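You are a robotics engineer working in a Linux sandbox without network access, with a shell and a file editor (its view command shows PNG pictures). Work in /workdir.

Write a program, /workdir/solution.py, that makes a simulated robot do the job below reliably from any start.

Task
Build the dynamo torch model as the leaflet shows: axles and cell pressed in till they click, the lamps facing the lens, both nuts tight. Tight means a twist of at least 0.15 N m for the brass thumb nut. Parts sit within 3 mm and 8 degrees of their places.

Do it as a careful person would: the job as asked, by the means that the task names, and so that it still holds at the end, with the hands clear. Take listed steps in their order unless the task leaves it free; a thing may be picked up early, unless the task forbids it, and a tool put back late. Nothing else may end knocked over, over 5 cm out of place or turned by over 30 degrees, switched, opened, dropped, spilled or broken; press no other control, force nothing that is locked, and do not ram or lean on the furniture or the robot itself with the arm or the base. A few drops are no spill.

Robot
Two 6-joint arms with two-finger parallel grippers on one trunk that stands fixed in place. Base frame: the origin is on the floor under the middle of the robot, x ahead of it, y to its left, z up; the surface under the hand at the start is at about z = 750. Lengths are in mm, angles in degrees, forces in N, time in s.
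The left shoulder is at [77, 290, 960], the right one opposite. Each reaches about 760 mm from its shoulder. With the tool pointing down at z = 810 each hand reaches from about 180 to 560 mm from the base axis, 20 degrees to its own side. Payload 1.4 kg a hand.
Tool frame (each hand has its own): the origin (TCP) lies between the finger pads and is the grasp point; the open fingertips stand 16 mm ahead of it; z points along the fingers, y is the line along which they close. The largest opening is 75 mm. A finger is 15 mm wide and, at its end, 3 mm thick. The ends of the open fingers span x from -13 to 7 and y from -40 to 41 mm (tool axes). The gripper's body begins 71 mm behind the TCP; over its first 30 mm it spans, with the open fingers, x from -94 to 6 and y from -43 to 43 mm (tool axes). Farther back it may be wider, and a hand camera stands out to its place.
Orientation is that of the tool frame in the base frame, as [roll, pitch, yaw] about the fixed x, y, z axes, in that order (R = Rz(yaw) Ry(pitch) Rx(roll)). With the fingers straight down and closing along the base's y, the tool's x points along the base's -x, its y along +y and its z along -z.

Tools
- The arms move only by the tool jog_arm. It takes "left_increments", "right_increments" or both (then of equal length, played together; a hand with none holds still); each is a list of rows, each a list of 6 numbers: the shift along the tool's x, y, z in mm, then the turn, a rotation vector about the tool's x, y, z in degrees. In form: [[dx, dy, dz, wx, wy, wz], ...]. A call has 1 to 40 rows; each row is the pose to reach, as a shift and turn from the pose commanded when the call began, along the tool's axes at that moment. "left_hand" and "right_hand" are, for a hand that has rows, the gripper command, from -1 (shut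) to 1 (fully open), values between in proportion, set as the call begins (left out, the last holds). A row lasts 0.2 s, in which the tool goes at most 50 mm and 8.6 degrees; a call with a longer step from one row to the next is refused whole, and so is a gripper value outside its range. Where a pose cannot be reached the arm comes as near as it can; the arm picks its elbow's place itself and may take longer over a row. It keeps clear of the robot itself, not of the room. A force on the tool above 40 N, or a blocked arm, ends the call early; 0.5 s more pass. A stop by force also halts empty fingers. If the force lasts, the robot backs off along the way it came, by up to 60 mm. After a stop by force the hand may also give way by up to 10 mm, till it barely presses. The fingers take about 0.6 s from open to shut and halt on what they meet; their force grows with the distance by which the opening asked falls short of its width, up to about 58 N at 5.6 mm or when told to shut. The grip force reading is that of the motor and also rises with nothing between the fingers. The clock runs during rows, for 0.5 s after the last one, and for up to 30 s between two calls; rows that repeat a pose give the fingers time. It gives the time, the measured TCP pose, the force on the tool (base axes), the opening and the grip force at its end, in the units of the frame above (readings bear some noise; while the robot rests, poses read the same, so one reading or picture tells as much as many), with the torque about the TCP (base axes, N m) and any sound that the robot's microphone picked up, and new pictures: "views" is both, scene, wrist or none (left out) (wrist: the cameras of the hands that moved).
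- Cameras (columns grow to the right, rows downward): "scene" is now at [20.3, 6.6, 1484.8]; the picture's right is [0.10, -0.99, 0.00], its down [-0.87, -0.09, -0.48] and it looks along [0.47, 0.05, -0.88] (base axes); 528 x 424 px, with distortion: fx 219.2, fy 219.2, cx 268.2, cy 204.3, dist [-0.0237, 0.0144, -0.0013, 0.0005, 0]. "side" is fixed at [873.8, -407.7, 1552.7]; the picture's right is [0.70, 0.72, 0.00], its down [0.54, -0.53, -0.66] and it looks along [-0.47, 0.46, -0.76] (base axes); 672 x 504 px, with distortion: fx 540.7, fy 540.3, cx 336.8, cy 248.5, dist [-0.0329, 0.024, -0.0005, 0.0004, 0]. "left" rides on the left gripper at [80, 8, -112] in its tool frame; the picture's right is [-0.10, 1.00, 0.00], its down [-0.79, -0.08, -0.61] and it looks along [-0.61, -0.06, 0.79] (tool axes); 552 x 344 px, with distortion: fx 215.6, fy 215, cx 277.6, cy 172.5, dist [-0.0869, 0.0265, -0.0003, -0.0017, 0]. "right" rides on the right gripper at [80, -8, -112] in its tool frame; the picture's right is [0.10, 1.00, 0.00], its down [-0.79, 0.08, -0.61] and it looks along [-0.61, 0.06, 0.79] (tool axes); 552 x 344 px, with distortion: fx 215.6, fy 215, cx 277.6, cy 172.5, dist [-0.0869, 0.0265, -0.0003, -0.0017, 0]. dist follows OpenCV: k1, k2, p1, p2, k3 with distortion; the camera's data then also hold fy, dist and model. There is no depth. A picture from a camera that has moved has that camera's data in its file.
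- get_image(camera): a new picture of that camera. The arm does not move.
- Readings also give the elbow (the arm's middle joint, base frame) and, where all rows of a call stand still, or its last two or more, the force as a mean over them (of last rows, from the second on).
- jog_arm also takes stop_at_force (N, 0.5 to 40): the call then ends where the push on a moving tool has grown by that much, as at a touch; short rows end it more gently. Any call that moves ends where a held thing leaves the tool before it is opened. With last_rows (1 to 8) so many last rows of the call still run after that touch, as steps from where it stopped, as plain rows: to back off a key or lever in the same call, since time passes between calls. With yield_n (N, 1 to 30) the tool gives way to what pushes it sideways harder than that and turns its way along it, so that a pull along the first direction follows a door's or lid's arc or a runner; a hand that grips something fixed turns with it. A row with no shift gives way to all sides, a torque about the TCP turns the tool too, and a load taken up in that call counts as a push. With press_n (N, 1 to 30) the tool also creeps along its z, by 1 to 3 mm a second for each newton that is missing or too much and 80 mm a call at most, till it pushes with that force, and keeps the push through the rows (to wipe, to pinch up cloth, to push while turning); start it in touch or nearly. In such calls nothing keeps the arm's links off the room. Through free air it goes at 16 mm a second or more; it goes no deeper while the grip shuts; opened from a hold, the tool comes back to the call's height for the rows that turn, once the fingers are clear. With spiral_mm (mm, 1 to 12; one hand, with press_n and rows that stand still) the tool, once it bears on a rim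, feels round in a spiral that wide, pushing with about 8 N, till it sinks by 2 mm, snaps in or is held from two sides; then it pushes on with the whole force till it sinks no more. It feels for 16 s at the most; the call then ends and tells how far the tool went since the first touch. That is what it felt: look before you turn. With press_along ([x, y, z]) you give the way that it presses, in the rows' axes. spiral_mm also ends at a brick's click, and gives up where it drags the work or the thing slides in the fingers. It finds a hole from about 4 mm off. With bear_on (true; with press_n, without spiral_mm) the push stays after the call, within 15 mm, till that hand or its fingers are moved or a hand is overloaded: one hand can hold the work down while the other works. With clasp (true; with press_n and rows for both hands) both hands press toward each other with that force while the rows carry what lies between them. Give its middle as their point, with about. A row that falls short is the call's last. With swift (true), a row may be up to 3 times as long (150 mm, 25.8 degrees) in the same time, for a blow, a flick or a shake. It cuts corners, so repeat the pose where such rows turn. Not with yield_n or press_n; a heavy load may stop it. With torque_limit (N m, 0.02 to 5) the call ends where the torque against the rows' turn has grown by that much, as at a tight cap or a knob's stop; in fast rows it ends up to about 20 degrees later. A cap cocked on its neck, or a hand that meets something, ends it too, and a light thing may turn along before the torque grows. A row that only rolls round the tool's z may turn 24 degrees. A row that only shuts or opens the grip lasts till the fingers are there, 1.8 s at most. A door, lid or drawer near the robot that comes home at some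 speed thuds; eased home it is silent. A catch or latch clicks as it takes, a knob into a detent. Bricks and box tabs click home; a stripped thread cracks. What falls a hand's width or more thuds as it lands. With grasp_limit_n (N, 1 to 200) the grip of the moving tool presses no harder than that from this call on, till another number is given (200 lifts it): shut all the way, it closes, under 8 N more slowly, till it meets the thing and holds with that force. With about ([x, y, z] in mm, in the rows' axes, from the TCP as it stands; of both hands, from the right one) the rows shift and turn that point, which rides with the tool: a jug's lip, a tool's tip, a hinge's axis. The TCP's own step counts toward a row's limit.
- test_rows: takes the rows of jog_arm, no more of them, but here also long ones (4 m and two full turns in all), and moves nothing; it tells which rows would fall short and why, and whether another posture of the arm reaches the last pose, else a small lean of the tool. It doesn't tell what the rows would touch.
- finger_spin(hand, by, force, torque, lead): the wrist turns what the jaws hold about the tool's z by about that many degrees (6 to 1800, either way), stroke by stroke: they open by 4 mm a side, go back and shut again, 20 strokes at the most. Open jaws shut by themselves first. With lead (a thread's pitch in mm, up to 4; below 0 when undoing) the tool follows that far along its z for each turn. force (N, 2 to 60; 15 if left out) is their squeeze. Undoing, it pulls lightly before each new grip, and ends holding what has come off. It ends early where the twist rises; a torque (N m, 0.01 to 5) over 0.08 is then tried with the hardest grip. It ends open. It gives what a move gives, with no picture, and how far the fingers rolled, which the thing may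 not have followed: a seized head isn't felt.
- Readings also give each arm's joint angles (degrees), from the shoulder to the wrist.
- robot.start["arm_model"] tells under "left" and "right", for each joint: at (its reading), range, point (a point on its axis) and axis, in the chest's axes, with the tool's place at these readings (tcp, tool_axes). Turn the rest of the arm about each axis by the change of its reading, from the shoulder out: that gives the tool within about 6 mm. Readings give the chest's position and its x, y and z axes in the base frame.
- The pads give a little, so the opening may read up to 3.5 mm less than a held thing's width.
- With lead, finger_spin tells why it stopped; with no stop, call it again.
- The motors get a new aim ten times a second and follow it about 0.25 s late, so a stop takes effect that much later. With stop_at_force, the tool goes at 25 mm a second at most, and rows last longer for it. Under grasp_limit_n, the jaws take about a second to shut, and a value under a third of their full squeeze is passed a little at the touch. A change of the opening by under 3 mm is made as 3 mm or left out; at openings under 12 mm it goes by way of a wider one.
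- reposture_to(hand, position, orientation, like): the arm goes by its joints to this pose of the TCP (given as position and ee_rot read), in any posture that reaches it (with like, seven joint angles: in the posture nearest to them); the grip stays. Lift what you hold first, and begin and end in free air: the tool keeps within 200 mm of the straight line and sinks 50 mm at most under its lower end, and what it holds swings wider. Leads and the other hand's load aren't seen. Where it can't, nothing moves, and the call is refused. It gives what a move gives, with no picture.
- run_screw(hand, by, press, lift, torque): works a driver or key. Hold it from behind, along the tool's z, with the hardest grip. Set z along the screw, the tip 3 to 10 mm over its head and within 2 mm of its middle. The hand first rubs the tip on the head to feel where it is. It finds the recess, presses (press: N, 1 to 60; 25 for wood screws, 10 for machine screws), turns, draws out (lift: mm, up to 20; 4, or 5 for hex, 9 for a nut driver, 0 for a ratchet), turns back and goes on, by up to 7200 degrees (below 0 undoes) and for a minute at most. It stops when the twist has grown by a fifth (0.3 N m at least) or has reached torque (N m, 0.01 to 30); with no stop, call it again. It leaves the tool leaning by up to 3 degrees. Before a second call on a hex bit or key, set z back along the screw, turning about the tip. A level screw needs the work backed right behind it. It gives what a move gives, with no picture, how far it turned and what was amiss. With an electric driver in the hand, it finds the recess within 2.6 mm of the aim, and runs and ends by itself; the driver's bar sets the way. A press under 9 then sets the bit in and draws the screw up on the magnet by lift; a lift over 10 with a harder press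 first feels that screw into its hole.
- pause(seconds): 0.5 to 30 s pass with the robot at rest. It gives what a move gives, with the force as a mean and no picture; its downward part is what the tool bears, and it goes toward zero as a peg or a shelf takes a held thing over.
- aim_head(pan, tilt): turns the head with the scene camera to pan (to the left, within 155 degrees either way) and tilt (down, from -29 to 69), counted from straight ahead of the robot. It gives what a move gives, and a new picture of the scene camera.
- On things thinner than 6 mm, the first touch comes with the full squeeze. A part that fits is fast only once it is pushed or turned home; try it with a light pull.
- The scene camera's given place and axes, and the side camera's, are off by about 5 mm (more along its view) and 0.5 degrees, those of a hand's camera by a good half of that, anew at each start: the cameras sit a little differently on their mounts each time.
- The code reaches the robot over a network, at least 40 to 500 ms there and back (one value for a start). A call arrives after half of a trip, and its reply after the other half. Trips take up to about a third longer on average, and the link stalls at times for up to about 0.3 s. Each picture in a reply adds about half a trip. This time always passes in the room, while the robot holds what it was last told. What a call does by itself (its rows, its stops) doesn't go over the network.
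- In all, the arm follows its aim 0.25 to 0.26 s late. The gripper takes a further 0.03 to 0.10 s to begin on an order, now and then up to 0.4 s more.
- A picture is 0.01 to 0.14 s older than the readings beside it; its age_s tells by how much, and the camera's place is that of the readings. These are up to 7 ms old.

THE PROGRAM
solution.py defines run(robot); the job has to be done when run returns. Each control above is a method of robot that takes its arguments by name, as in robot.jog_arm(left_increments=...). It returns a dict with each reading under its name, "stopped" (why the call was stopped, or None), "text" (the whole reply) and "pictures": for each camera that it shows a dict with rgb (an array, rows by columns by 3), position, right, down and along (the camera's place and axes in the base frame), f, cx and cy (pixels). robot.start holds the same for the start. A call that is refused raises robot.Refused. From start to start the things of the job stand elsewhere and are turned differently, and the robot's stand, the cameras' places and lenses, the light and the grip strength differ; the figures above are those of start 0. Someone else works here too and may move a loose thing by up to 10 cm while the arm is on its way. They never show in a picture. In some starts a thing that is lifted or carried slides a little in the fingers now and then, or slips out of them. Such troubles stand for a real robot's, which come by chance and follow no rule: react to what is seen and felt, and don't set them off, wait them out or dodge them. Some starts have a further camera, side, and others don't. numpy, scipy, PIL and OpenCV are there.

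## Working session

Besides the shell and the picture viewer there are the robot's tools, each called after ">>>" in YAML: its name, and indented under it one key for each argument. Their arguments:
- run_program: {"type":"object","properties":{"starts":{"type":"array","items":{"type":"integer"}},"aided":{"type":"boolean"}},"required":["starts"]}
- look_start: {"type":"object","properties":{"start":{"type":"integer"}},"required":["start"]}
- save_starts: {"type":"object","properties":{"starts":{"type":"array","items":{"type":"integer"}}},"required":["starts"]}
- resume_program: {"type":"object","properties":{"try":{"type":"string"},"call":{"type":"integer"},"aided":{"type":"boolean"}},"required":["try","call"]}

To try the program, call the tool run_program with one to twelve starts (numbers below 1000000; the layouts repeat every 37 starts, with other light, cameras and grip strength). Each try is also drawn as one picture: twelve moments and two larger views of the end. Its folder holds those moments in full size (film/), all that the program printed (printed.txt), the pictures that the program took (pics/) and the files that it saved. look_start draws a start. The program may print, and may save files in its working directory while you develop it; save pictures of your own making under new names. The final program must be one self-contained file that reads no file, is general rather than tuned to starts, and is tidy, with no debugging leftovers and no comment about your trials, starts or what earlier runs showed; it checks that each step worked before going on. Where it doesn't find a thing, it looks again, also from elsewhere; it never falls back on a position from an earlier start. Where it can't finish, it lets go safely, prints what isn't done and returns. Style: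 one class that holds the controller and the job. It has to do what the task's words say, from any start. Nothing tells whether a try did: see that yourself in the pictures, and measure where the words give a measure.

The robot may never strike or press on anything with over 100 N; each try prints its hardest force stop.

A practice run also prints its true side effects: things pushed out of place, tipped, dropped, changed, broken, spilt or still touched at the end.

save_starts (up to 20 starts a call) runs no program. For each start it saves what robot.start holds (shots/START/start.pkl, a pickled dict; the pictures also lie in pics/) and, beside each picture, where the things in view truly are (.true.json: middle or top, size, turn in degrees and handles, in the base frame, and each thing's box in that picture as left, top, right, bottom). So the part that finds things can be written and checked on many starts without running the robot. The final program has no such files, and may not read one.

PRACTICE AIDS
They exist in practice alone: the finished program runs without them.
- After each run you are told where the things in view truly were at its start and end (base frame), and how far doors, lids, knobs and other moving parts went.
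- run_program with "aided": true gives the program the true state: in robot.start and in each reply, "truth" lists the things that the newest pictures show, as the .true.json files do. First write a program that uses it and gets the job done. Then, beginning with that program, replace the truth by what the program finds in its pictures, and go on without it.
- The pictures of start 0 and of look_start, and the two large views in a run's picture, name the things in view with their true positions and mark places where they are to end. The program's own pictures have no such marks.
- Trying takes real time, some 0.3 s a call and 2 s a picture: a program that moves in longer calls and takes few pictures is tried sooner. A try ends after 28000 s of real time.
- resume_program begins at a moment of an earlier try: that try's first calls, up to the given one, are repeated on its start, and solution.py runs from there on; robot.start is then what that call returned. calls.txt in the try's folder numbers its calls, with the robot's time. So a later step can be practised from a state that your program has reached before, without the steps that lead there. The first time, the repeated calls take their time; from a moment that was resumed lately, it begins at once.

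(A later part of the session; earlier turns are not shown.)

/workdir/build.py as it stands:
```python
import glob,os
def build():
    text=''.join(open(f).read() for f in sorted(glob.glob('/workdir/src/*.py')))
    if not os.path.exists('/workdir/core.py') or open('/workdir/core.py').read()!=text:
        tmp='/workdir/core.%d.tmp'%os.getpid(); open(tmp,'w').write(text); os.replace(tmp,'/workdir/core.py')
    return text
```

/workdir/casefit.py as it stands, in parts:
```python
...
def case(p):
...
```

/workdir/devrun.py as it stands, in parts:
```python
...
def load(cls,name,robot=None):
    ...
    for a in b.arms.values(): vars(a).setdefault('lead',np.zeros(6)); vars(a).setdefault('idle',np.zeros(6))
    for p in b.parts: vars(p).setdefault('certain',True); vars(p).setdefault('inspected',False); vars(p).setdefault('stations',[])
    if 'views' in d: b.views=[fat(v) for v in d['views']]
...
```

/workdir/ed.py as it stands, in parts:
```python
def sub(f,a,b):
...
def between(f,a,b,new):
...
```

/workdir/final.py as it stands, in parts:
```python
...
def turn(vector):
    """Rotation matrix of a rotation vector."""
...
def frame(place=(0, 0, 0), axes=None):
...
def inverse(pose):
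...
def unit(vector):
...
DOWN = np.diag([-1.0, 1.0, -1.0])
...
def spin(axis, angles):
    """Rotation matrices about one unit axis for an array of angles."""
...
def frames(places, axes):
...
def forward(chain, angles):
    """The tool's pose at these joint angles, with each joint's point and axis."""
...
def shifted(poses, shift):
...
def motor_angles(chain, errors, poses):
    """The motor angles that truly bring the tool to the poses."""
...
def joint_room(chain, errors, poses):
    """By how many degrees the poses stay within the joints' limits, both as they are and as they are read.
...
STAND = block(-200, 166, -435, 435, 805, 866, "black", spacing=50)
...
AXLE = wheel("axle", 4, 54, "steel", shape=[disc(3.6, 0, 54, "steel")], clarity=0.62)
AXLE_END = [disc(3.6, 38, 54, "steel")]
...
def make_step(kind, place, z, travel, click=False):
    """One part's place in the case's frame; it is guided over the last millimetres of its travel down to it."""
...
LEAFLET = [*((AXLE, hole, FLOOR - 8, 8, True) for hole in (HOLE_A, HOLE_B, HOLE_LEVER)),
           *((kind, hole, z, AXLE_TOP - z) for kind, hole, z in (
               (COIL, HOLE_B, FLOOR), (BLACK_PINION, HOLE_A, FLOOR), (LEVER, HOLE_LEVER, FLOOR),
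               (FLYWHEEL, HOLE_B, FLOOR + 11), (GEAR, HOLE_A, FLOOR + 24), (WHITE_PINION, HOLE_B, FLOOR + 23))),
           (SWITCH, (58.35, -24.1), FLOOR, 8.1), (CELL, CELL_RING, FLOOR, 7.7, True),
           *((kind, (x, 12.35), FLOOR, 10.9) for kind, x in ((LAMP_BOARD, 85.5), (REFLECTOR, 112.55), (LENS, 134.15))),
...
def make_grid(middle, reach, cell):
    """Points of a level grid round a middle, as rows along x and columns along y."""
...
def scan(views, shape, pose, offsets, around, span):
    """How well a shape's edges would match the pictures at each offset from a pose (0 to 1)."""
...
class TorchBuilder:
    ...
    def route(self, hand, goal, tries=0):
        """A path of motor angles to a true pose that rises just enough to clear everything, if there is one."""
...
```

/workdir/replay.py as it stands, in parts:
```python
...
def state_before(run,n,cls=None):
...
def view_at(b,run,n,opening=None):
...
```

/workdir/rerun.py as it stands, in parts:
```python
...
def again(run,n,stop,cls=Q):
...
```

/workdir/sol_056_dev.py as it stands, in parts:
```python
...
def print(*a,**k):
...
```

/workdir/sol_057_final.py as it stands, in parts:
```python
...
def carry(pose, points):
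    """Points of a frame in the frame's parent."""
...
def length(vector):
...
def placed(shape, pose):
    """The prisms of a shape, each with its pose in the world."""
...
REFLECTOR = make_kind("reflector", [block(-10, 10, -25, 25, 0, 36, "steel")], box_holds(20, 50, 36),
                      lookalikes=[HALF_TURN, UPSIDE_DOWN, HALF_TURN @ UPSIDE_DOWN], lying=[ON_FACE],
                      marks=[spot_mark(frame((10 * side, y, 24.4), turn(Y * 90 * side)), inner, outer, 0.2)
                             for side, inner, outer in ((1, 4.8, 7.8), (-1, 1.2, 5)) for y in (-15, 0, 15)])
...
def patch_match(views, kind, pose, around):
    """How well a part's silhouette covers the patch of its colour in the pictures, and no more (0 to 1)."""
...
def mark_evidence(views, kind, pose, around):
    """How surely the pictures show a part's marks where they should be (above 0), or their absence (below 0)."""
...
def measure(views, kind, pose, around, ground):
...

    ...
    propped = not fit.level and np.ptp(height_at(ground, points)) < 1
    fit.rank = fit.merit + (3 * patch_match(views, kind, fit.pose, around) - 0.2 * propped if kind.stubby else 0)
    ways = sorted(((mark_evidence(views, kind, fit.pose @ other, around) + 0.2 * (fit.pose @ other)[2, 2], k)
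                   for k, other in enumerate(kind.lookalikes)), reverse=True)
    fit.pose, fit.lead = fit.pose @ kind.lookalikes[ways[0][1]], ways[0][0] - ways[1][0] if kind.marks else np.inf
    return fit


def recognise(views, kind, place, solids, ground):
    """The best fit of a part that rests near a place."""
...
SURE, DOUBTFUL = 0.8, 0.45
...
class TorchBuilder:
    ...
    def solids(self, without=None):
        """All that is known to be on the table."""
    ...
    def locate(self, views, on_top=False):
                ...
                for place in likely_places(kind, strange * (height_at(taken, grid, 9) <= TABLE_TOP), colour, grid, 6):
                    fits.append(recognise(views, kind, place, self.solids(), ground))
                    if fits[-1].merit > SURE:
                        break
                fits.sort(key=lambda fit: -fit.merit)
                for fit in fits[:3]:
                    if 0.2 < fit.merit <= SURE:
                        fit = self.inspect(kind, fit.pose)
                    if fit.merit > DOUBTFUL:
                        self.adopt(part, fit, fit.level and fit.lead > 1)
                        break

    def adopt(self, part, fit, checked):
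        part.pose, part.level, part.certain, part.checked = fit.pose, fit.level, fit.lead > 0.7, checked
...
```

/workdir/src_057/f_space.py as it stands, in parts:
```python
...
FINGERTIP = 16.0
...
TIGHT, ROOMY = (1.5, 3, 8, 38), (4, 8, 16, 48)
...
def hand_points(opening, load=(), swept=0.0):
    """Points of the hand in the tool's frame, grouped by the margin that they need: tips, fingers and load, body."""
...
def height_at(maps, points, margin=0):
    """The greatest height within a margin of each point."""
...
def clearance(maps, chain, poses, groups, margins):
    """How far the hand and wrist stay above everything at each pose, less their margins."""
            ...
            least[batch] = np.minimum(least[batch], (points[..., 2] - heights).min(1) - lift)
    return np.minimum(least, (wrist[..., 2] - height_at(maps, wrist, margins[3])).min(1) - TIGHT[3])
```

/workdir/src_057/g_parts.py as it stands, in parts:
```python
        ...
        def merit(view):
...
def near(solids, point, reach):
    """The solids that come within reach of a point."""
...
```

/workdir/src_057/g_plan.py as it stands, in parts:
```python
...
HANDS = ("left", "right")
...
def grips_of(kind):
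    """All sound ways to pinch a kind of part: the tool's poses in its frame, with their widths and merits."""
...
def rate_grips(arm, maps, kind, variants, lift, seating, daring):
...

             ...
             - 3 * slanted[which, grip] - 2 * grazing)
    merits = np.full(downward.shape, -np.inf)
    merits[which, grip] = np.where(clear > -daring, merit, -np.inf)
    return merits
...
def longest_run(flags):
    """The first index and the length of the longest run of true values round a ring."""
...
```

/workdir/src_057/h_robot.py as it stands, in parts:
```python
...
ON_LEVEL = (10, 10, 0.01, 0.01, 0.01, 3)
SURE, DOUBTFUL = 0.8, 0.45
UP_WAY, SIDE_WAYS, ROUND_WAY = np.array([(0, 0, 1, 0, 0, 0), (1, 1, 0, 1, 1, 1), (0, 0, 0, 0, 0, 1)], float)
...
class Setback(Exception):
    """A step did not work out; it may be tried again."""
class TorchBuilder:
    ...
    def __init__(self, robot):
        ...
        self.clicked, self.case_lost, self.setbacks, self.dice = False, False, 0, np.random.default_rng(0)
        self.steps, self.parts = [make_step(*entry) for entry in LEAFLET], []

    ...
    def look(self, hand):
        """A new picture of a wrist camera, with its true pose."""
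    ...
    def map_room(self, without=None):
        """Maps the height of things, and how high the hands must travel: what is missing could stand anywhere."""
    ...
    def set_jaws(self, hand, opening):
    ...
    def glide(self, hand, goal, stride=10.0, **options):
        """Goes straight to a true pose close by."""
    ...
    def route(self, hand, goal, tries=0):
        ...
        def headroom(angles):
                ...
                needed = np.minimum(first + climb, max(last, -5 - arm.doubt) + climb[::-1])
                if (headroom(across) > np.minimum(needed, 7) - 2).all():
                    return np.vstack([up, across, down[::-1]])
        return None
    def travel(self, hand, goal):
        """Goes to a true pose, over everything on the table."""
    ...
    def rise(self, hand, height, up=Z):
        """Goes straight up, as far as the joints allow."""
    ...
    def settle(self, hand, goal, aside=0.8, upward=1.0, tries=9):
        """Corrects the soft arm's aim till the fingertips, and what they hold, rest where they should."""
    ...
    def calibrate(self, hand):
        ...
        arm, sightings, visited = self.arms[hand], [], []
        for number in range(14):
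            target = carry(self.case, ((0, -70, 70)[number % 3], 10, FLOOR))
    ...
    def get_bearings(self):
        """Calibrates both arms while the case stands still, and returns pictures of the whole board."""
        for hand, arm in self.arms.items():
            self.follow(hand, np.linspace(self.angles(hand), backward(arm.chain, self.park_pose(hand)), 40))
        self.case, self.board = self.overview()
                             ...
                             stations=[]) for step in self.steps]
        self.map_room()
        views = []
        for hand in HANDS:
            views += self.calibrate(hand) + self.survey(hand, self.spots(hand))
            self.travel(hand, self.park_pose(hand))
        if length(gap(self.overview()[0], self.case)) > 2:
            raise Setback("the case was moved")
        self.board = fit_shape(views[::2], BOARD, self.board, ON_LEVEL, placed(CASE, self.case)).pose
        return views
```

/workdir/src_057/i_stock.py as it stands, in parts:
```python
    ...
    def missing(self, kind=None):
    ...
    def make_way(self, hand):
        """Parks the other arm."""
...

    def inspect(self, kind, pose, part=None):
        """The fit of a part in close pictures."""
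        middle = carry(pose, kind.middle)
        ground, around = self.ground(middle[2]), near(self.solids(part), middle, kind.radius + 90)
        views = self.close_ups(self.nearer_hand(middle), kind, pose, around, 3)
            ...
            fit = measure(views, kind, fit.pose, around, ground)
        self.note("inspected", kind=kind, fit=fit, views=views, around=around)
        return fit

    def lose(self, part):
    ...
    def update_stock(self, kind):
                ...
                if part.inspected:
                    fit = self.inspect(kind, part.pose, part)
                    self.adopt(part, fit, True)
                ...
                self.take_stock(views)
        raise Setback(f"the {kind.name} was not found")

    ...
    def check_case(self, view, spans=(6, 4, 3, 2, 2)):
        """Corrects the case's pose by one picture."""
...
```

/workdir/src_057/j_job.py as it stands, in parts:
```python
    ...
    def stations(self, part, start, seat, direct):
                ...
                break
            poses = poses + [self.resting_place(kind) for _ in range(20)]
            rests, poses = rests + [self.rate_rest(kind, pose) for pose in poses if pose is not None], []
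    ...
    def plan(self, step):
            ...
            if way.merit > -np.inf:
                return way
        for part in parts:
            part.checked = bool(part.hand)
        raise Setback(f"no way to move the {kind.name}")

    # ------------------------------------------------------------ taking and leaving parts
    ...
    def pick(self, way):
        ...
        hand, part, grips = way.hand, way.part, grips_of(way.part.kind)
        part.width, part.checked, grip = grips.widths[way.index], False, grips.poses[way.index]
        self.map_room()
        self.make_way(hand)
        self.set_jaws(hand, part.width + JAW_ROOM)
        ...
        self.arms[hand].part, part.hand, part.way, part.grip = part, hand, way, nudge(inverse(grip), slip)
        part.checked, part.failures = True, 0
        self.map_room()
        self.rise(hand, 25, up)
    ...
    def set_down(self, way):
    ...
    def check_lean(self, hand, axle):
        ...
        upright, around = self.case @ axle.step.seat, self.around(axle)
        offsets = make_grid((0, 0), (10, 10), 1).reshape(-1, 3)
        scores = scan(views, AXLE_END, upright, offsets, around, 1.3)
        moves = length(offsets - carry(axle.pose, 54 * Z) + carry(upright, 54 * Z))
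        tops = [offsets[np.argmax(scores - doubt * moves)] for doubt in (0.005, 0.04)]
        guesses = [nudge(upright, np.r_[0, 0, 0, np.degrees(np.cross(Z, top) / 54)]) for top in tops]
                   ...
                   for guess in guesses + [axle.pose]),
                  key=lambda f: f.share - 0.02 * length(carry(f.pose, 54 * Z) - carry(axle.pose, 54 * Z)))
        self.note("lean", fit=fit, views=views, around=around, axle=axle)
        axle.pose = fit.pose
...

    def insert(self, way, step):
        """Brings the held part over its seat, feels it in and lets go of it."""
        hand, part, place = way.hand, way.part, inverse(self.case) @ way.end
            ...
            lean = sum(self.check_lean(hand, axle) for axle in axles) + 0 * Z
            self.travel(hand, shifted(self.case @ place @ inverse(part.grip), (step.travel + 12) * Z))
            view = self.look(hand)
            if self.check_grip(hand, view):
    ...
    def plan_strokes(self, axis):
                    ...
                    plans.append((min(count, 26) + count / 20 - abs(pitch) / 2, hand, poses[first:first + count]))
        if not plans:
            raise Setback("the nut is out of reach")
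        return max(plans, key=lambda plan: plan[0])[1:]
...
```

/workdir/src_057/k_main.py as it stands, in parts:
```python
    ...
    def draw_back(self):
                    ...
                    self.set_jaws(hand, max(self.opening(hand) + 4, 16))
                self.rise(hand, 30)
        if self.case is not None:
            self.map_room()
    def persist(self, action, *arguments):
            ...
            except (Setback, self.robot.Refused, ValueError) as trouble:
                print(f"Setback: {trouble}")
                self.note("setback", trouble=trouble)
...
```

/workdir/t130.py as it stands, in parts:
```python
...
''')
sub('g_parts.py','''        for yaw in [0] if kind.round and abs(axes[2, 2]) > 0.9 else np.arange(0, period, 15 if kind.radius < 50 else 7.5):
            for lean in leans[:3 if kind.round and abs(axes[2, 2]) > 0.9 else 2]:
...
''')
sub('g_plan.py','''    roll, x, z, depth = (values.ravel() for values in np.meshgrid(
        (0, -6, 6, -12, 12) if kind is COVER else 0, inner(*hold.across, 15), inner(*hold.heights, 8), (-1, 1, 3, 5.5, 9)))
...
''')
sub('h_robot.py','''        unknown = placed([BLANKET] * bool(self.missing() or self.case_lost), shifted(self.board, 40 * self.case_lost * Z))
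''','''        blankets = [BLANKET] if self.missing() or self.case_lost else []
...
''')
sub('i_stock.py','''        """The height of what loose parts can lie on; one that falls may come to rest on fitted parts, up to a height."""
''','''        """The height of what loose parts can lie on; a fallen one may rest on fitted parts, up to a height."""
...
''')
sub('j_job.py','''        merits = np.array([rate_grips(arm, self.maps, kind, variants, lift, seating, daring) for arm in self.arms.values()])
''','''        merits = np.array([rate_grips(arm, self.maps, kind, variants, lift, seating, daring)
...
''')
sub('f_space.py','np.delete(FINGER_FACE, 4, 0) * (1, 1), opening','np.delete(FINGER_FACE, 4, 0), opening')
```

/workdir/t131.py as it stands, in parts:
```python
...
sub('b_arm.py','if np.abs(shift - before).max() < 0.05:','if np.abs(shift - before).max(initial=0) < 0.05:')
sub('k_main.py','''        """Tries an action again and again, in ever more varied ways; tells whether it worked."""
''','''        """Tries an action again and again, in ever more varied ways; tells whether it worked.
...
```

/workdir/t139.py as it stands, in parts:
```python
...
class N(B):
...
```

```bash
cd /workdir && grep -c "fell short" runs/05[0-8]*/log.txt runs/057*/printed.txt | grep -v ":0"; cat runs/057_start207/printed.txt | head -30; grep -n "fell short" -B3 runs/056*/log.txt runs/058*/log.txt | cut -c1-220 | head -40; sed -n 1,154p src/b_arm.py | grep -n "^def \|\"\"\"" | head -50; ls t13[78].py; cat t138.py
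```

```text
runs/050_start101/log.txt:1
runs/054_start121/log.txt:1
runs/054_start124/log.txt:1
runs/054_start128/log.txt:29
runs/054_start134/log.txt:1
runs/056_start148/log.txt:1
runs/056_start152/log.txt:1
runs/056_start164/log.txt:1
runs/056_start172/log.txt:2
runs/057_start207/printed.txt:10
Setback: the left arm fell short
Setback: the left arm fell short
Setback: the left arm fell short
Setback: the left arm fell short
Setback: the left arm fell short
Setback: the left arm fell short
Setback: the left arm fell short
Setback: the left arm fell short
Setback: the left arm fell short
Setback: the left arm fell short
The torch is built.
runs/056_start148/log.txt-204-   #870 sight m1.08 [-1.2  0.6  0.   0.  -0.   0. ] [([322.0, 175.0, 770.0], 90)]
runs/056_start148/log.txt-205-   #876 closed 49.1 57.6
runs/056_start148/log.txt-206-   #878 jog_arm t1367 {} | left hand out of reach, approached as far as the arm can: row 22 (row 22: the arm would meet the robot's body; short by 8.0 mm and 0.0 degrees)
runs/056_start148/log.txt:207:#878 SETBACK the left arm fell short
--
runs/056_start152/log.txt-65-   #321 sight m1.58 [-2.1 -0.3 -0.   0.  -0.  -0.1] [([333.0, 56.0, 771.0], 90)]
runs/056_start152/log.txt-66-   #326 closed 20.8 49.7
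runs/056_start152/log.txt-67-   #328 jog_arm t573 {} | left hand out of reach, approached as far as the arm can: row 26 (row 26: the arm would meet the robot's body; short by 23.0 mm and 0.0 degrees)
runs/056_start152/log.txt:68:#328 SETBACK the left arm fell short
--
runs/056_start164/log.txt-272-02:09 #1286 t2271 cpu154 STEP 12 reflector try 0
runs/056_start164/log.txt-273-#1286 PLAN reflector right SEAT merit 4.6 w50 pitch 23 -> 22 tcp [ 9. -0. 34.] from [ 458. -166.  760.] to [425.  87. 787.] cpu 0.5
runs/056_start164/log.txt-274-   #1287 jog_arm t2277 {} | left hand out of reach, approached as far as the arm can: row 18 (row 18: joint 4 at its end (1 is at the shoulder); short by 11.0 mm and 2.0 degrees)
runs/056_start164/log.txt:275:#1287 SETBACK the left arm fell short
--
runs/056_start172/log.txt-75-#370 PLAN black pinion left SEAT merit 2.4 w23 pitch 53 -> 37 tcp [-6.  0.  4.] from [278. 253. 771.] to [415. 162. 810.] cpu 2.5
runs/056_start172/log.txt-76-   #373 sight m0.51 [-0.7 -0.3  0.  -0.   0.  -0. ] [([292.0, 263.0, 771.0], 90)]
runs/056_start172/log.txt-77-   #375 jog_arm t649 {'stop_at_force': 25} | left hand out of reach, approached as far as the arm can: row 1 (row 1: the arm would meet the robot's body; short by 9.0 mm and 0.0 degrees)
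runs/056_start172/log.txt:78:#375 SETBACK the left arm fell short
--
runs/056_start172/log.txt-81-   #384 inspected black pinion m0.86 [284. 262. 771.] t90 flat
runs/056_start172/log.txt-82-#384 PLAN black pinion left SEAT merit 2.3 w23 pitch 52 -> 37 tcp [-6.  0.  4.] from [276. 254. 771.] to [415. 162. 810.] cpu 2.6
runs/056_start172/log.txt-83-   #386 jog_arm t668 {} | left hand out of reach, approached as far as the arm can: row 12 (row 12: the arm would meet the robot's body; short by 20.0 mm and 0.0 degrees)
runs/056_start172/log.txt:84:#386 SETBACK the left arm fell short
10:def spin(axis, angles):
11:    """Rotation matrices about one unit axis for an array of angles."""
17:def frames(places, axes):
23:def forward(chain, angles):
24:    """The tool's pose at these joint angles, with each joint's point and axis."""
34:def make_chain(start, hand):
35:    """An arm's joints in the base frame, brought to the square posture, with the lengths that its inverse needs."""
50:def backward(chain, poses):
51:    """The joint angles for tool poses; a pose out of reach gives angles beyond the limits."""
83:def sag(chain, errors, angles):
84:    """By how much the links' angles differ from the motors'."""
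92:def trim(chain, errors, angles=None):
93:    """The shift of the tool that comes on top of the joints' errors."""
103:def shifted(poses, shift):
107:def foot_of(errors):
111:def true_tool(chain, errors, angles, slack=0.0):
112:    """Where the tool truly is at these motor angles; slack is the side (-1 to 1) that the first motor pushed last."""
117:def motor_angles(chain, errors, poses):
118:    """The motor angles that truly bring the tool to the poses."""
129:def joint_room(chain, errors, poses):
130:    """By how many degrees the poses stay within the joints' limits, both as they are and as they are read.
133:    """
139:def sighting_misses(chain, errors, mount, sightings):
140:    """How far each sighting of a landmark puts it from its place."""
147:def fit_errors(chain, errors, mount, sightings):
148:    """The arm's errors that best explain its camera's sightings of landmarks."""
t137.py
t138.py
exec(open('/workdir/replay.py').read())
import re
def box_dist(P):
    return length(P-np.clip(P,STAND.low,STAND.high))
rows=[]
for d in sorted(glob.glob('runs/04[4-9]_*')+glob.glob('runs/05[0-68]_*')):
    run=d[5:]
    try: C=calls(run); b=load(B,sorted(glob.glob(d+'/st/s*.pkl'))[0])
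    except Exception as e: continue
    for n,k,a,o in C:
        if k!='jog_arm': continue
        hand='left' if 'left_increments' in a else 'right'
        if o[hand+'_position'][0]>380: continue
        b.reply=o; r=b.read(hand); G=hand_points(o[hand+'_gripper_width'])
        j=forward(b.arms[hand].chain,b.angles(hand))[1]
        wrist=np.stack([j[3],j[5],j[5]+1.5*(j[4]-j[5]),r[:3]@(-44,0,-120,1)])
        P=carry(r,np.vstack(G)); dd=box_dist(P); 
        m=re.search(r"row (\d+): the arm would meet the robot's body; short by (\S+)",o['text'])
        last=m and int(m[1])
        rows.append((dd.min(),box_dist(wrist).min(),bool(m),run,n,hand,np.vstack(G)[dd.argmin()].round(),P[dd.argmin()].round(),m and (m[1],len(a[hand+'_increments']),m[2]),box_dist(carry(b.tool(hand),np.vstack(G))).min()))
pickle.dump(rows,open('/tmp/rows.pkl','wb'))
seen={}
for r in rows:
    if r[2] and seen.setdefault(r[3],[]).append(1) is None and len(seen[r[3]])<4: print('HIT %.0f wrist %.0f true %.0f'%(r[0],r[1],r[9]),*r[3:9])
seen={}
for r in sorted([r for r in rows if not r[2]],key=lambda r:r[0]):
    if r[3] not in seen and len(seen)<22: seen[r[3]]=1; print('ok %.0f wrist %.0f true %.0f'%(r[0],r[1],r[9]),*r[3:8])
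```

```bash
cd /workdir && cat ed.py && cat > e59.py <<'E'
from ed import *
# ---- finding: twins, vain places, marks
sub('g_parts','''    fit.rank = fit.merit + (3 * patch_match(views, kind, fit.pose, around) - 0.2 * propped if kind.stubby else 0)
    ways = sorted(((mark_evidence(views, kind, fit.pose @ other, around) + 0.2 * (fit.pose @ other)[2, 2], k)
                   for k, other in enumerate(kind.lookalikes)), reverse=True)
''','''    ways = sorted(((mark_evidence(views, kind, fit.pose @ other, around) + 0.2 * (fit.pose @ other)[2, 2], k)
                   for k, other in enumerate(kind.lookalikes)), reverse=True)
    fit.merit *= np.clip(1.15 + ways[0][0] / 7, 0.6, 1)
    fit.rank = fit.merit + 0.02 * ways[0][0] * (kind is REFLECTOR)
    fit.rank += 3 * patch_match(views, kind, fit.pose, around) - 0.2 * propped if kind.stubby else 0
''')
sub('i_stock','''                    fits.append(recognise(views, kind, place, self.solids(), ground))
''','''                    fits.append(self.weigh(part, recognise(views, kind, place, self.solids(), ground)))
''')
sub('i_stock','''                for fit in fits[:3]:
                    if 0.2 < fit.merit <= SURE:
                        fit = self.inspect(kind, fit.pose)
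                    if fit.merit > DOUBTFUL:
                        self.adopt(part, fit, fit.level and fit.lead > 1)
                        break

''','''                best = DOUBTFUL
                for fit in fits[:3 + self.setbacks // 2]:
                    if best < FAIR and 0.2 < fit.merit <= SURE:
                        fit = self.inspect(part, fit.pose)
                    if best < min(fit.merit, FAIR):
                        best = fit.merit
                        self.adopt(part, fit, fit.level and fit.lead > 1)

    def weigh(self, part, fit):
        """Lowers the merit of a find for each vain try at its place, and to nothing where its twin is known to lie."""
        middle = carry(fit.pose, part.kind.middle)
        twins = [item for other in self.parts if other.kind is part.kind and other is not part
                 and other.pose is not None and other.hand is None for item in placed(other.kind.shape, other.pose)]
        fit.merit -= 0.08 * min(sum(length(place - middle) < 25 for place in self.vain), 4)
        fit.merit *= not any(length(carry(pose, part.kind.middle) - middle) < 6 for _, pose in twins)
        return fit

''')
E
grep -n "def placed" -A6 src/*.py; sed -n 100,140p src/b_arm.py
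```

```text
def sub(f,a,b):
    f='/workdir/src/'+f; s=open(f).read(); assert s.count(a)==1,(f,a,s.count(a)); open(f,'w').write(s.replace(a,b))
def between(f,a,b,new):
    f='/workdir/src/'+f; s=open(f).read(); i=s.index(a); j=s.index(b,i) if b else len(s); open(f,'w').write(s[:i]+new+s[j:])
src/a_geometry.py:118:def placed(shape, pose):
src/a_geometry.py-119-    """The prisms of a shape, each with its pose in the world."""
src/a_geometry.py-120-    return [(solid, pose @ solid.pose) for solid in shape]
src/a_geometry.py-121-
src/a_geometry.py-122-
src/a_geometry.py-123-def rebased(shape, pose):
src/a_geometry.py-124-    """The same shape in a frame in which its own has this pose."""
    return shift * np.minimum(1, errors[FADE] * fold / (np.abs(unit(wrist - shoulder) @ shift) + 1e-6))[..., None]


def shifted(poses, shift):
    return frames(poses[..., :3, 3] + shift, poses[..., :3, :3])


def foot_of(errors):
    return nudge(np.eye(4), errors[FOOT], np.array([350.0, 0.0, 780.0]))


def true_tool(chain, errors, angles, slack=0.0):
    """Where the tool truly is at these motor angles; slack is the side (-1 to 1) that the first motor pushed last."""
    links = angles + sag(chain, errors, angles) - np.multiply.outer(slack * errors[PLAY], np.eye(6)[0])
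    return foot_of(errors) @ shifted(forward(chain, links)[0], trim(chain, errors, angles))


def motor_angles(chain, errors, poses):
    """The motor angles that truly bring the tool to the poses."""
    poses, shift = inverse(foot_of(errors)) @ poses, trim(chain, errors)
    for _ in range(6):
        links = backward(chain, shifted(poses, -shift))
        angles = links - sag(chain, errors, links - errors[ZEROS])
        shift, before = trim(chain, errors, angles), shift
        if np.abs(shift - before).max(initial=0) < 0.05:
            break
    return angles


def joint_room(chain, errors, poses):
    """By how many degrees the poses stay within the joints' limits, both as they are and as they are read.

    The degrees of a stretched elbow count half, as they give little reach.
    """
    poses = inverse(foot_of(errors)) @ poses
    angles = np.stack([backward(chain, poses), backward(chain, shifted(poses, -trim(chain, errors))) - errors[ZEROS]])
    return np.minimum((angles - chain.limits[:, 0]) * (1, 1, 0.5, 1, 1, 1), chain.limits[:, 1] - angles).min((0, -1))


def sighting_misses(chain, errors, mount, sightings):
    """How far each sighting of a landmark puts it from its place."""
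```

```bash
cd /workdir && cat > e59.py <<'E'
from ed import *
# ---- finding: twins, vain places, marks
sub('g_parts.py','''    fit.rank = fit.merit + (3 * patch_match(views, kind, fit.pose, around) - 0.2 * propped if kind.stubby else 0)
    ways = sorted(((mark_evidence(views, kind, fit.pose @ other, around) + 0.2 * (fit.pose @ other)[2, 2], k)
                   for k, other in enumerate(kind.lookalikes)), reverse=True)
''','''    ways = sorted(((mark_evidence(views, kind, fit.pose @ other, around) + 0.2 * (fit.pose @ other)[2, 2], k)
                   for k, other in enumerate(kind.lookalikes)), reverse=True)
    fit.merit *= np.clip(1.15 + ways[0][0] / 7, 0.6, 1)
    fit.rank = fit.merit + 0.02 * ways[0][0] * bool(kind.marks)
    fit.rank += 3 * patch_match(views, kind, fit.pose, around) - 0.2 * propped if kind.stubby else 0
''')
sub('i_stock.py','''                    fits.append(recognise(views, kind, place, self.solids(), ground))
''','''                    fits.append(self.weigh(part, recognise(views, kind, place, self.solids(), ground)))
''')
sub('i_stock.py','''                for fit in fits[:3]:
                    if 0.2 < fit.merit <= SURE:
                        fit = self.inspect(kind, fit.pose)
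                    if fit.merit > DOUBTFUL:
                        self.adopt(part, fit, fit.level and fit.lead > 1)
                        break

''','''                best = DOUBTFUL
                for fit in fits[:3 + self.setbacks // 2]:
                    if best < FAIR and 0.2 < fit.merit <= SURE:
                        fit = self.inspect(part, fit.pose)
                    if best < min(fit.merit, FAIR):
                        best = fit.merit
                        self.adopt(part, fit, fit.level and fit.lead > 1)

    def weigh(self, part, fit):
        """Lowers the merit of a find for each vain try at its place, and to nothing where another of its kind lies."""
        middle = carry(fit.pose, part.kind.middle)
        others = [item for other in self.parts if other.kind is part.kind and other is not part
                  and other.pose is not None and other.hand is None for item in placed(other.kind.shape, other.pose)]
        fit.merit -= 0.08 * min(sum(length(place - middle) < 25 for place in self.vain), 4)
        fit.merit *= not near(others, middle, 1)
        return fit

''')
sub('i_stock.py','''    def inspect(self, kind, pose, part=None):
        """The fit of a part in close pictures."""
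        middle = carry(pose, kind.middle)
''','''    def inspect(self, part, pose):
        """The fit of a part in close pictures."""
        kind, middle = part.kind, carry(pose, part.kind.middle)
''')
sub('i_stock.py','''        self.note("inspected", kind=kind, fit=fit, views=views, around=around)
        return fit
''','''        self.note("inspected", kind=kind, fit=fit, views=views, around=around)
        return self.weigh(part, fit)
''')
sub('i_stock.py','self.inspect(kind, part.pose, part)','self.inspect(part, part.pose)')
sub('i_stock.py','''        raise Setback(f"the {kind.name} was not found")''','''        self.vain = []
        raise Setback(f"the {kind.name} was not found")''')
sub('h_robot.py','SURE, DOUBTFUL = 0.8, 0.45','SURE, FAIR, DOUBTFUL = 0.8, 0.65, 0.45')
sub('h_robot.py','self.steps, self.parts = [make_step(*entry) for entry in LEAFLET], []','self.steps, self.parts, self.vain = [make_step(*entry) for entry in LEAFLET], [], []')
sub('j_job.py','''            part.checked = bool(part.hand)
''','''            part.checked = bool(part.hand)
            self.vain.append(carry(part.pose, kind.middle))
''')
sub('j_job.py','''        part.width, part.checked, grip = grips.widths[way.index], False, grips.poses[way.index]
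''','''        part.width, part.checked, grip = grips.widths[way.index], False, grips.poses[way.index]
        self.vain.append(carry(part.pose, part.kind.middle))
''')
sub('j_job.py','''        part.checked, part.failures = True, 0
''','''        part.checked, part.failures, self.vain = True, 0, []
''')
# ---- the stand
sub('f_space.py','''    return np.minimum(least, (wrist[..., 2] - height_at(maps, wrist, margins[3])).min(1) - TIGHT[3])''',
'''    return np.minimum(least, (wrist[..., 2] - height_at(maps, wrist, margins[3])).min(1) - TIGHT[3])


def stand_room(poses, opening):
    """How far the hand stays from the robot's stand; the robot itself goes by the poses that its motors read."""
    room, close = np.full(len(poses), np.inf), poses[:, 0, 3] < STAND.high[0] + 190
    points = np.vstack(hand_points(opening))[::2] @ poses[close, :3, :3].transpose(0, 2, 1) + poses[close, None, :3, 3]
    beyond = np.maximum(STAND.low - points, points - STAND.high)
    room[close] = (length(np.maximum(beyond, 0)) + np.minimum(beyond.max(-1), 0)).min(1)
    return room''')
sub('g_plan.py','''    merits = np.full(downward.shape, -np.inf)
''','''    close = (clear > -daring) & (tools[:, 0, 3] < STAND.high[0] + 190)
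    read = forward(arm.chain, motor_angles(arm.chain, arm.errors, tools[close]))[0]
    merit[close] -= 0.3 * np.clip(5 - np.minimum(*(stand_room(shifted(read, z * (Z + X / 3)), 30) for z in (0, 30))), 0, 8)
    merits = np.full(downward.shape, -np.inf)
''')
sub('h_robot.py','''                if (headroom(across) > np.minimum(needed, 7) - 2).all():
''','''                aside = stand_room(forward(arm.chain, across)[0], self.opening(hand))
                if (headroom(across) > np.minimum(needed, 7) - 2).all() and aside.min() > min(*aside[[0, -1]], 8) - 2:
''')
sub('k_main.py','''                self.rise(hand, 30)
''','''                self.rise(hand, 30, Z + 0.7 * X * (stand_room(self.read(hand)[None], self.opening(hand))[0] < 8))
''')
sub('k_main.py','range(14)','range(20)')
sub('k_main.py','''print(f"Setback: {trouble}")''','''print(f"Setback at {self.reply['t']:.0f} s: {trouble}")''')
# ---- a leaning axle
sub('j_job.py','''        offsets = make_grid((0, 0), (10, 10), 1).reshape(-1, 3)
        scores = scan(views, AXLE_END, upright, offsets, around, 1.3)
        moves = length(offsets - carry(axle.pose, 54 * Z) + carry(upright, 54 * Z))
''','''        offsets = make_grid((0, 0), (19, 19), 1).reshape(-1, 3)
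        offsets[:, 2] = np.sqrt(54 ** 2 - length(offsets) ** 2) - 54
        scores = scan(views, AXLE_END, upright, offsets, around, 1.3)
        moves = length(offsets - carry(axle.pose, 54 * Z) + carry(upright, 54 * Z))
''')
sub('j_job.py','''                  key=lambda f: f.share - 0.02 * length(carry(f.pose, 54 * Z) - carry(axle.pose, 54 * Z)))
''','''                  key=lambda f: f.share - 0.02 * min(length(carry(f.pose, 54 * Z) - carry(axle.pose, 54 * Z)), 11))
''')
sub('j_job.py','''    def insert(self, way, step):
''','''    def pinches(self, hand, axis, pitch, opening):
        """The poses that pinch an upright axis from above, all round it, and which of them are free and in reach."""
        arm, grip = self.arms[hand], frame(11 * Z, turn(Y * pitch) @ DOWN) @ frame((0, 0, 3 - FINGERTIP))
        poses = axis @ frames(np.zeros(3), spin(Z, np.arange(0, -360, -5.0))) @ grip
        free = clearance(self.maps, arm.chain, poses, hand_points(opening + 2), TIGHT) > 0
        for lift in (0, 30):
            free &= joint_room(arm.chain, arm.errors, shifted(poses, lift * Z)) > 4
        return poses, free

    def descend(self, hand, place, opening):
        """Brings the open hand down to a pose in the case's frame."""
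        self.map_room()
        self.make_way(hand)
        self.set_jaws(hand, opening)
        self.travel(hand, shifted(self.case @ place, 30 * Z))
        self.check_case(self.look(hand))
        self.glide(hand, self.case @ place, stop_at_force=25)

    def right_axle(self, axle, lean):
        """Stands an axle that leans far upright, with jaws that close along the lean, and presses it home again."""
        opening, plans = 2 * length(lean) + 18, []
        self.map_room(axle)
        for hand in HANDS:
            for pitch in (0, 16, -16, 32):
                poses, free = self.pinches(hand, self.case @ shifted(axle.step.seat, 32 * Z), pitch, opening)
                plans += [(abs(pose[:3, 1] @ unit(lean)) - abs(pitch) / 200, hand, pose) for pose in poses[free]]
        if not plans:
            raise Setback("the leaning axle is out of reach")
        _, hand, pose = max(plans, key=lambda plan: plan[0])
        arm, place = self.arms[hand], inverse(self.case) @ pose
        self.descend(hand, place, opening)
        self.settle(hand, self.case @ place)
        self.set_jaws(hand, 0)
        axle.pose, self.clicked = self.case @ axle.step.seat, False
        if 4 < self.opening(hand) < 11:
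            arm.part = Record(kind=AXLE, width=8.0, grip=inverse(place) @ axle.step.seat)
            try:
                self.straighten(hand, axle.pose)
                self.click_in(hand, axle.pose)
                self.straighten(hand, axle.pose)
            finally:
                arm.part = None
        self.set_jaws(hand, 20)
        self.map_room()
        self.rise(hand, 45)

    def insert(self, way, step):
''')
sub('j_job.py','''            self.travel(hand, shifted(self.case @ place @ inverse(part.grip), (step.travel + 12) * Z))
''','''            if length(lean) > 7 - min(self.setbacks, 2) and axles[0].failures < 3:
                self.set_down(self.way_out(part))
                axles[0].failures += 1
                self.right_axle(axles[0], lean)
                return
            self.travel(hand, shifted(self.case @ place @ inverse(part.grip), (step.travel + 12) * Z))
''')
between('j_job.py','''        for hand, arm in self.arms.items():
            for pitch in (0, 8, -8''','''        if not plans:
            raise Setback("the nut is out''','''        for hand in HANDS:
            for pitch in (0, 8, -8, 16, -16, 24, -24, 32):
                poses, free = self.pinches(hand, axis, pitch, 38)
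                first, count = longest_run(free)
                if count >= 8:
                    plans.append((min(count, 26) + count / 20 - abs(pitch) / 2, hand, np.roll(poses, -first, 0)[:count]))
''')
sub('j_job.py','''        self.map_room()
        self.make_way(hand)
        self.set_jaws(hand, 38)
        self.travel(hand, shifted(self.case @ poses[0], 30 * Z))
        self.check_case(self.look(hand))
        axis, poses, turned, down, twist = self.case @ place, self.case @ poses, 0, False, 0.0
        self.glide(hand, poses[0], stop_at_force=25)
''','''        self.descend(hand, poses[0], 38)
        axis, poses, turned, down, twist = self.case @ place, self.case @ poses, 0, False, 0.0
''')
E
python e59.py && sed -i "s/    for p in b.parts: vars(p).setdefault('certain',True)/    vars(b).setdefault('vain',[])\n&/" devrun.py && python finalize.py final.py; grep -n "def scan" -A28 src/c_fit.py; cat t133.py
```

```text
unused in adopt self
field never read seen
field never read place
line 1266 123
line 2314 121
2453 lines
exec(open('/workdir/rerun.py').read())
run=sys.argv[1]
n=int(sorted(glob.glob(f'/workdir/runs/{run}/st/s*.pkl'))[0][-8:-4])
b=again(run,n,10**9)
b.reply=pickle.load(open(f'/workdir/runs/{run}/calls.pkl','rb'))[3]
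for c in calls(run)[:n]: b.reply={**b.reply,**c[3]}
b.map_room()
os.makedirs('/tmp/rr'+run,exist_ok=True); os.chdir('/tmp/rr'+run)
LOG=lambda *a:None
for step in b.steps:
    if not b.persist(b.fit_part,step): break
builtins.print('end at',b.robot.n,[s.done for s in b.steps])
```

```bash
cd /workdir && cat > e60.py <<'E'
from ed import *
sub('j_job.py','''                return way
        for part in parts:
            part.checked = bool(part.hand)
            self.vain.append(carry(part.pose, kind.middle))
''','''                return way
            self.vain.append(carry(part.pose, kind.middle))
        for part in parts:
            part.checked = bool(part.hand)
''')
sub('i_stock.py','0.08 * min(sum(length(place - middle) < 25 for place in self.vain), 4)','0.08 * np.clip(sum(length(place - middle) < 25 for place in self.vain) - 1, 0, 4)')
sub('i_stock.py','"""Lowers the merit of a find for each vain try at its place, and to nothing where another of its kind lies."""','"""Lowers the merit of a find where tries have been in vain, and to nothing where another of its kind lies."""')
sub('g_plan.py','''    merit[close] -= 0.3 * np.clip(5 - np.minimum(*(stand_room(shifted(read, z * (Z + X / 3)), 30) for z in (0, 30))), 0, 8)
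''','''    aside = np.minimum(stand_room(read, 30), stand_room(shifted(read, 30 * Z + 10 * X), 30))
    merit[close] -= 0.3 * np.clip(5 - aside, 0, 8)
''')
sub('j_job.py','''                    plans.append((min(count, 26) + count / 20 - abs(pitch) / 2, hand, np.roll(poses, -first, 0)[:count]))
''','''                    merit = min(count, 26) + count / 20 - abs(pitch) / 2
                    plans.append((merit, hand, np.roll(poses, -first, 0)[:count]))
''')
E
python e60.py && python finalize.py final.py; cat > t142.py <<'E'
exec(open('/workdir/replay.py').read())
# plans and routes with the stand's penalty, against the former program
import importlib.util,time
b=state_before('058_start207',10**4)
print([k for k,s in enumerate(b.steps) if s.done])
for n in sorted(int(f[-8:-4]) for f in glob.glob('runs/058_start207/st/s*.pkl'))[::2]:
    b=state_before('058_start207',n); step=[s for s in b.steps if not s.done][0]
    if step.part is not None or b.missing(step.kind): continue
    b.note=lambda *a,**k:None; t=time.time(); w=b.plan(step); t=time.time()-t
    g=w.start@grips_of(step.kind).poses[w.index]; arm=b.arms[w.hand]
    read=forward(arm.chain,motor_angles(arm.chain,arm.errors,g[None]))[0]
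    b.map_room(); t2=time.time(); r=b.route(w.hand,shifted(g,50*Z),150); t2=time.time()-t2
    print(n,step.kind.name,w.hand,w.seats,'%.1f'%w.merit,g[:3,3].round(),'room',stand_room(read,30),'%.1fs'%t,None if r is None else len(r),'%.1fs'%t2)
# leaning axle
b=state_before('058_start200',570); b.note=lambda *a,**k:None
axle=b.steps[0].part
for pair in [(459,461),(484,486),(507,509),(534,536),(609,611),(659,661)]:
    V=[]
    for n in pair:
        try: hand,v=view_at(b,'057_start200',n,22); v.solids=[]; V.append(v)
        except ValueError: pass
    V+= [None]*2; b.look_at=lambda *a,**k:V.pop(0); axle.pose=b.case@axle.step.seat; t=time.time()
    lean=b.check_lean(hand,axle); print(pair,lean,'%.1fs'%(time.time()-t))
E
time python t142.py; grep -n "PLAN cell" -A6 runs/058_start207/log.txt | cut -c1-200
```

```text
unused in adopt self
field never read seen
field never read place
2455 lines
[0, 1, 2, 3, 4, 5, 6, 7, 8, 9, 10, 11, 12, 13, 14, 15, 16, 17]
147 axle right True 3.7 [ 581. -281.  800.] room [inf] 1.1s 119 0.1s
184 axle right True 4.1 [ 578. -222.  804.] room [inf] 0.7s 82 0.1s
218 axle right True 5.3 [ 582. -168.  801.] room [inf] 0.4s 81 0.1s
250 coil left True 4.9 [293. 137. 781.] room [87.63] 0.2s 57 0.1s
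298 black pinion left True 6.5 [361. 411. 783.] room [inf] 0.2s 127 0.1s
349 lever left True 5.0 [347. 308. 783.] room [142.22] 0.2s 112 0.1s
388 flywheel left True 5.1 [454. 259. 781.] room [inf] 0.2s 43 0.1s
426 yellow gear left True 3.9 [610. 353. 787.] room [inf] 0.1s 145 0.1s
461 white pinion left True 3.6 [580. 208. 783.] room [inf] 0.1s 66 0.1s
493 switch right True 4.8 [ 536. -137.  792.] room [inf] 0.2s 43 0.1s
538 cell right False 5.3 [ 521. -352.  771.] room [inf] 4.7s 28 0.1s
629 lamp board right False 6.4 [ 482. -145.  789.] room [inf] 0.9s 47 0.1s
689 reflector right True 6.3 [ 377. -247.  797.] room [inf] 0.4s 69 0.1s
725 lens right True 6.1 [ 437. -292.  805.] room [inf] 0.6s 68 0.1s
751 sleeve right False 6.5 [ 483. -208.  806.] room [inf] 4.3s 111 0.1s
826 sleeve right True 5.8 [ 499. -257.  798.] room [inf] 0.4s 62 0.1s
865 cover left True 2.7 [587.  79. 786.] room [inf] 5.6s 75 0.1s
921 nut right False 5.6 [ 342. -329.  783.] room [133.3] 1.3s 39 0.1s
1047 nut right False 5.6 [ 341. -330.  783.] room [96.4] 1.1s 33 0.1s
(459, 461) [12.59 -0.64 -0.  ] 0.2s
(484, 486) [ 0.21  0.42 -0.  ] 0.2s
(507, 509) [14.71  0.46 -0.  ] 0.2s
(534, 536) [ 0.44  0.   -0.  ] 0.2s
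(609, 611) [ 0.28 -1.07 -0.  ] 0.2s
(659, 661) [-13.63 -10.43  -0.  ] 0.2s
136:#544 PLAN cell right RELAY2 (direct -inf) merit 5.2 w22 pitch 0 -> 0 tcp [13.  0. 12.] from [ 521. -340.  760.] to [ 338. -137.  771.] cpu 3.1
137-   #547 sight m0.78 [-0.5 -1.7 -0.   0.   0.  -0. ] []
138-   #550 closed 20.5 56.2
139-   #553 grip 0.65 n58 [ 0.5  0.3 -0.  -0.  -0.2  0. ] slid 0.71 
140-   #571 inspected cell m0.85 [ 329. -131.  771.] t90 flat lead 2.2
141:#571 PLAN cell left RELAY1 (direct -inf) merit 2.8 w22 pitch 53 -> 38 tcp [ 8.  0. 22.] from [ 339. -137.  771.] to [308. 229. 760.] cpu 1.5
142-   #575 sight m1.00 [ 3.5 -1.3  0.   0.   0.   0. ] []
143-   #579 closed 20.5 55.6
144-   #582 grip 0.82 n66 [-0.9  0.1 -0.1 -0.  -0.1 -0. ] slid 0.90 
145-   #602 inspected cell m1.07 [313. 231. 774.] t0 flat lead 3.4
146:#602 PLAN cell left SEAT merit 4.8 w22 pitch 7 -> 7 tcp [ 1.  0. 29.] from [313. 231. 761.] to [492.  19. 786.] cpu 0.1
147-   #605 sight m1.06 [ 0.3 -0.1 -0.   0.  -0.   0. ] []
148-   #609 closed 20.5 55.5
149-   #612 grip 0.50 n49 [-0.2 -0.1  0.  -0.   0.1 -0. ] slid 0.55 
150-    peck aim [-0.  -0.1  0. ] at [-0.9 -0.6 -2.4 -0.1] (5.1, 4.6, 621)
151-    ENGAGED 0
152-   #625 jog_arm t902 {} | heard: snap
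real	0m26.385s
user	0m25.598s
sys	0m0.685s
```

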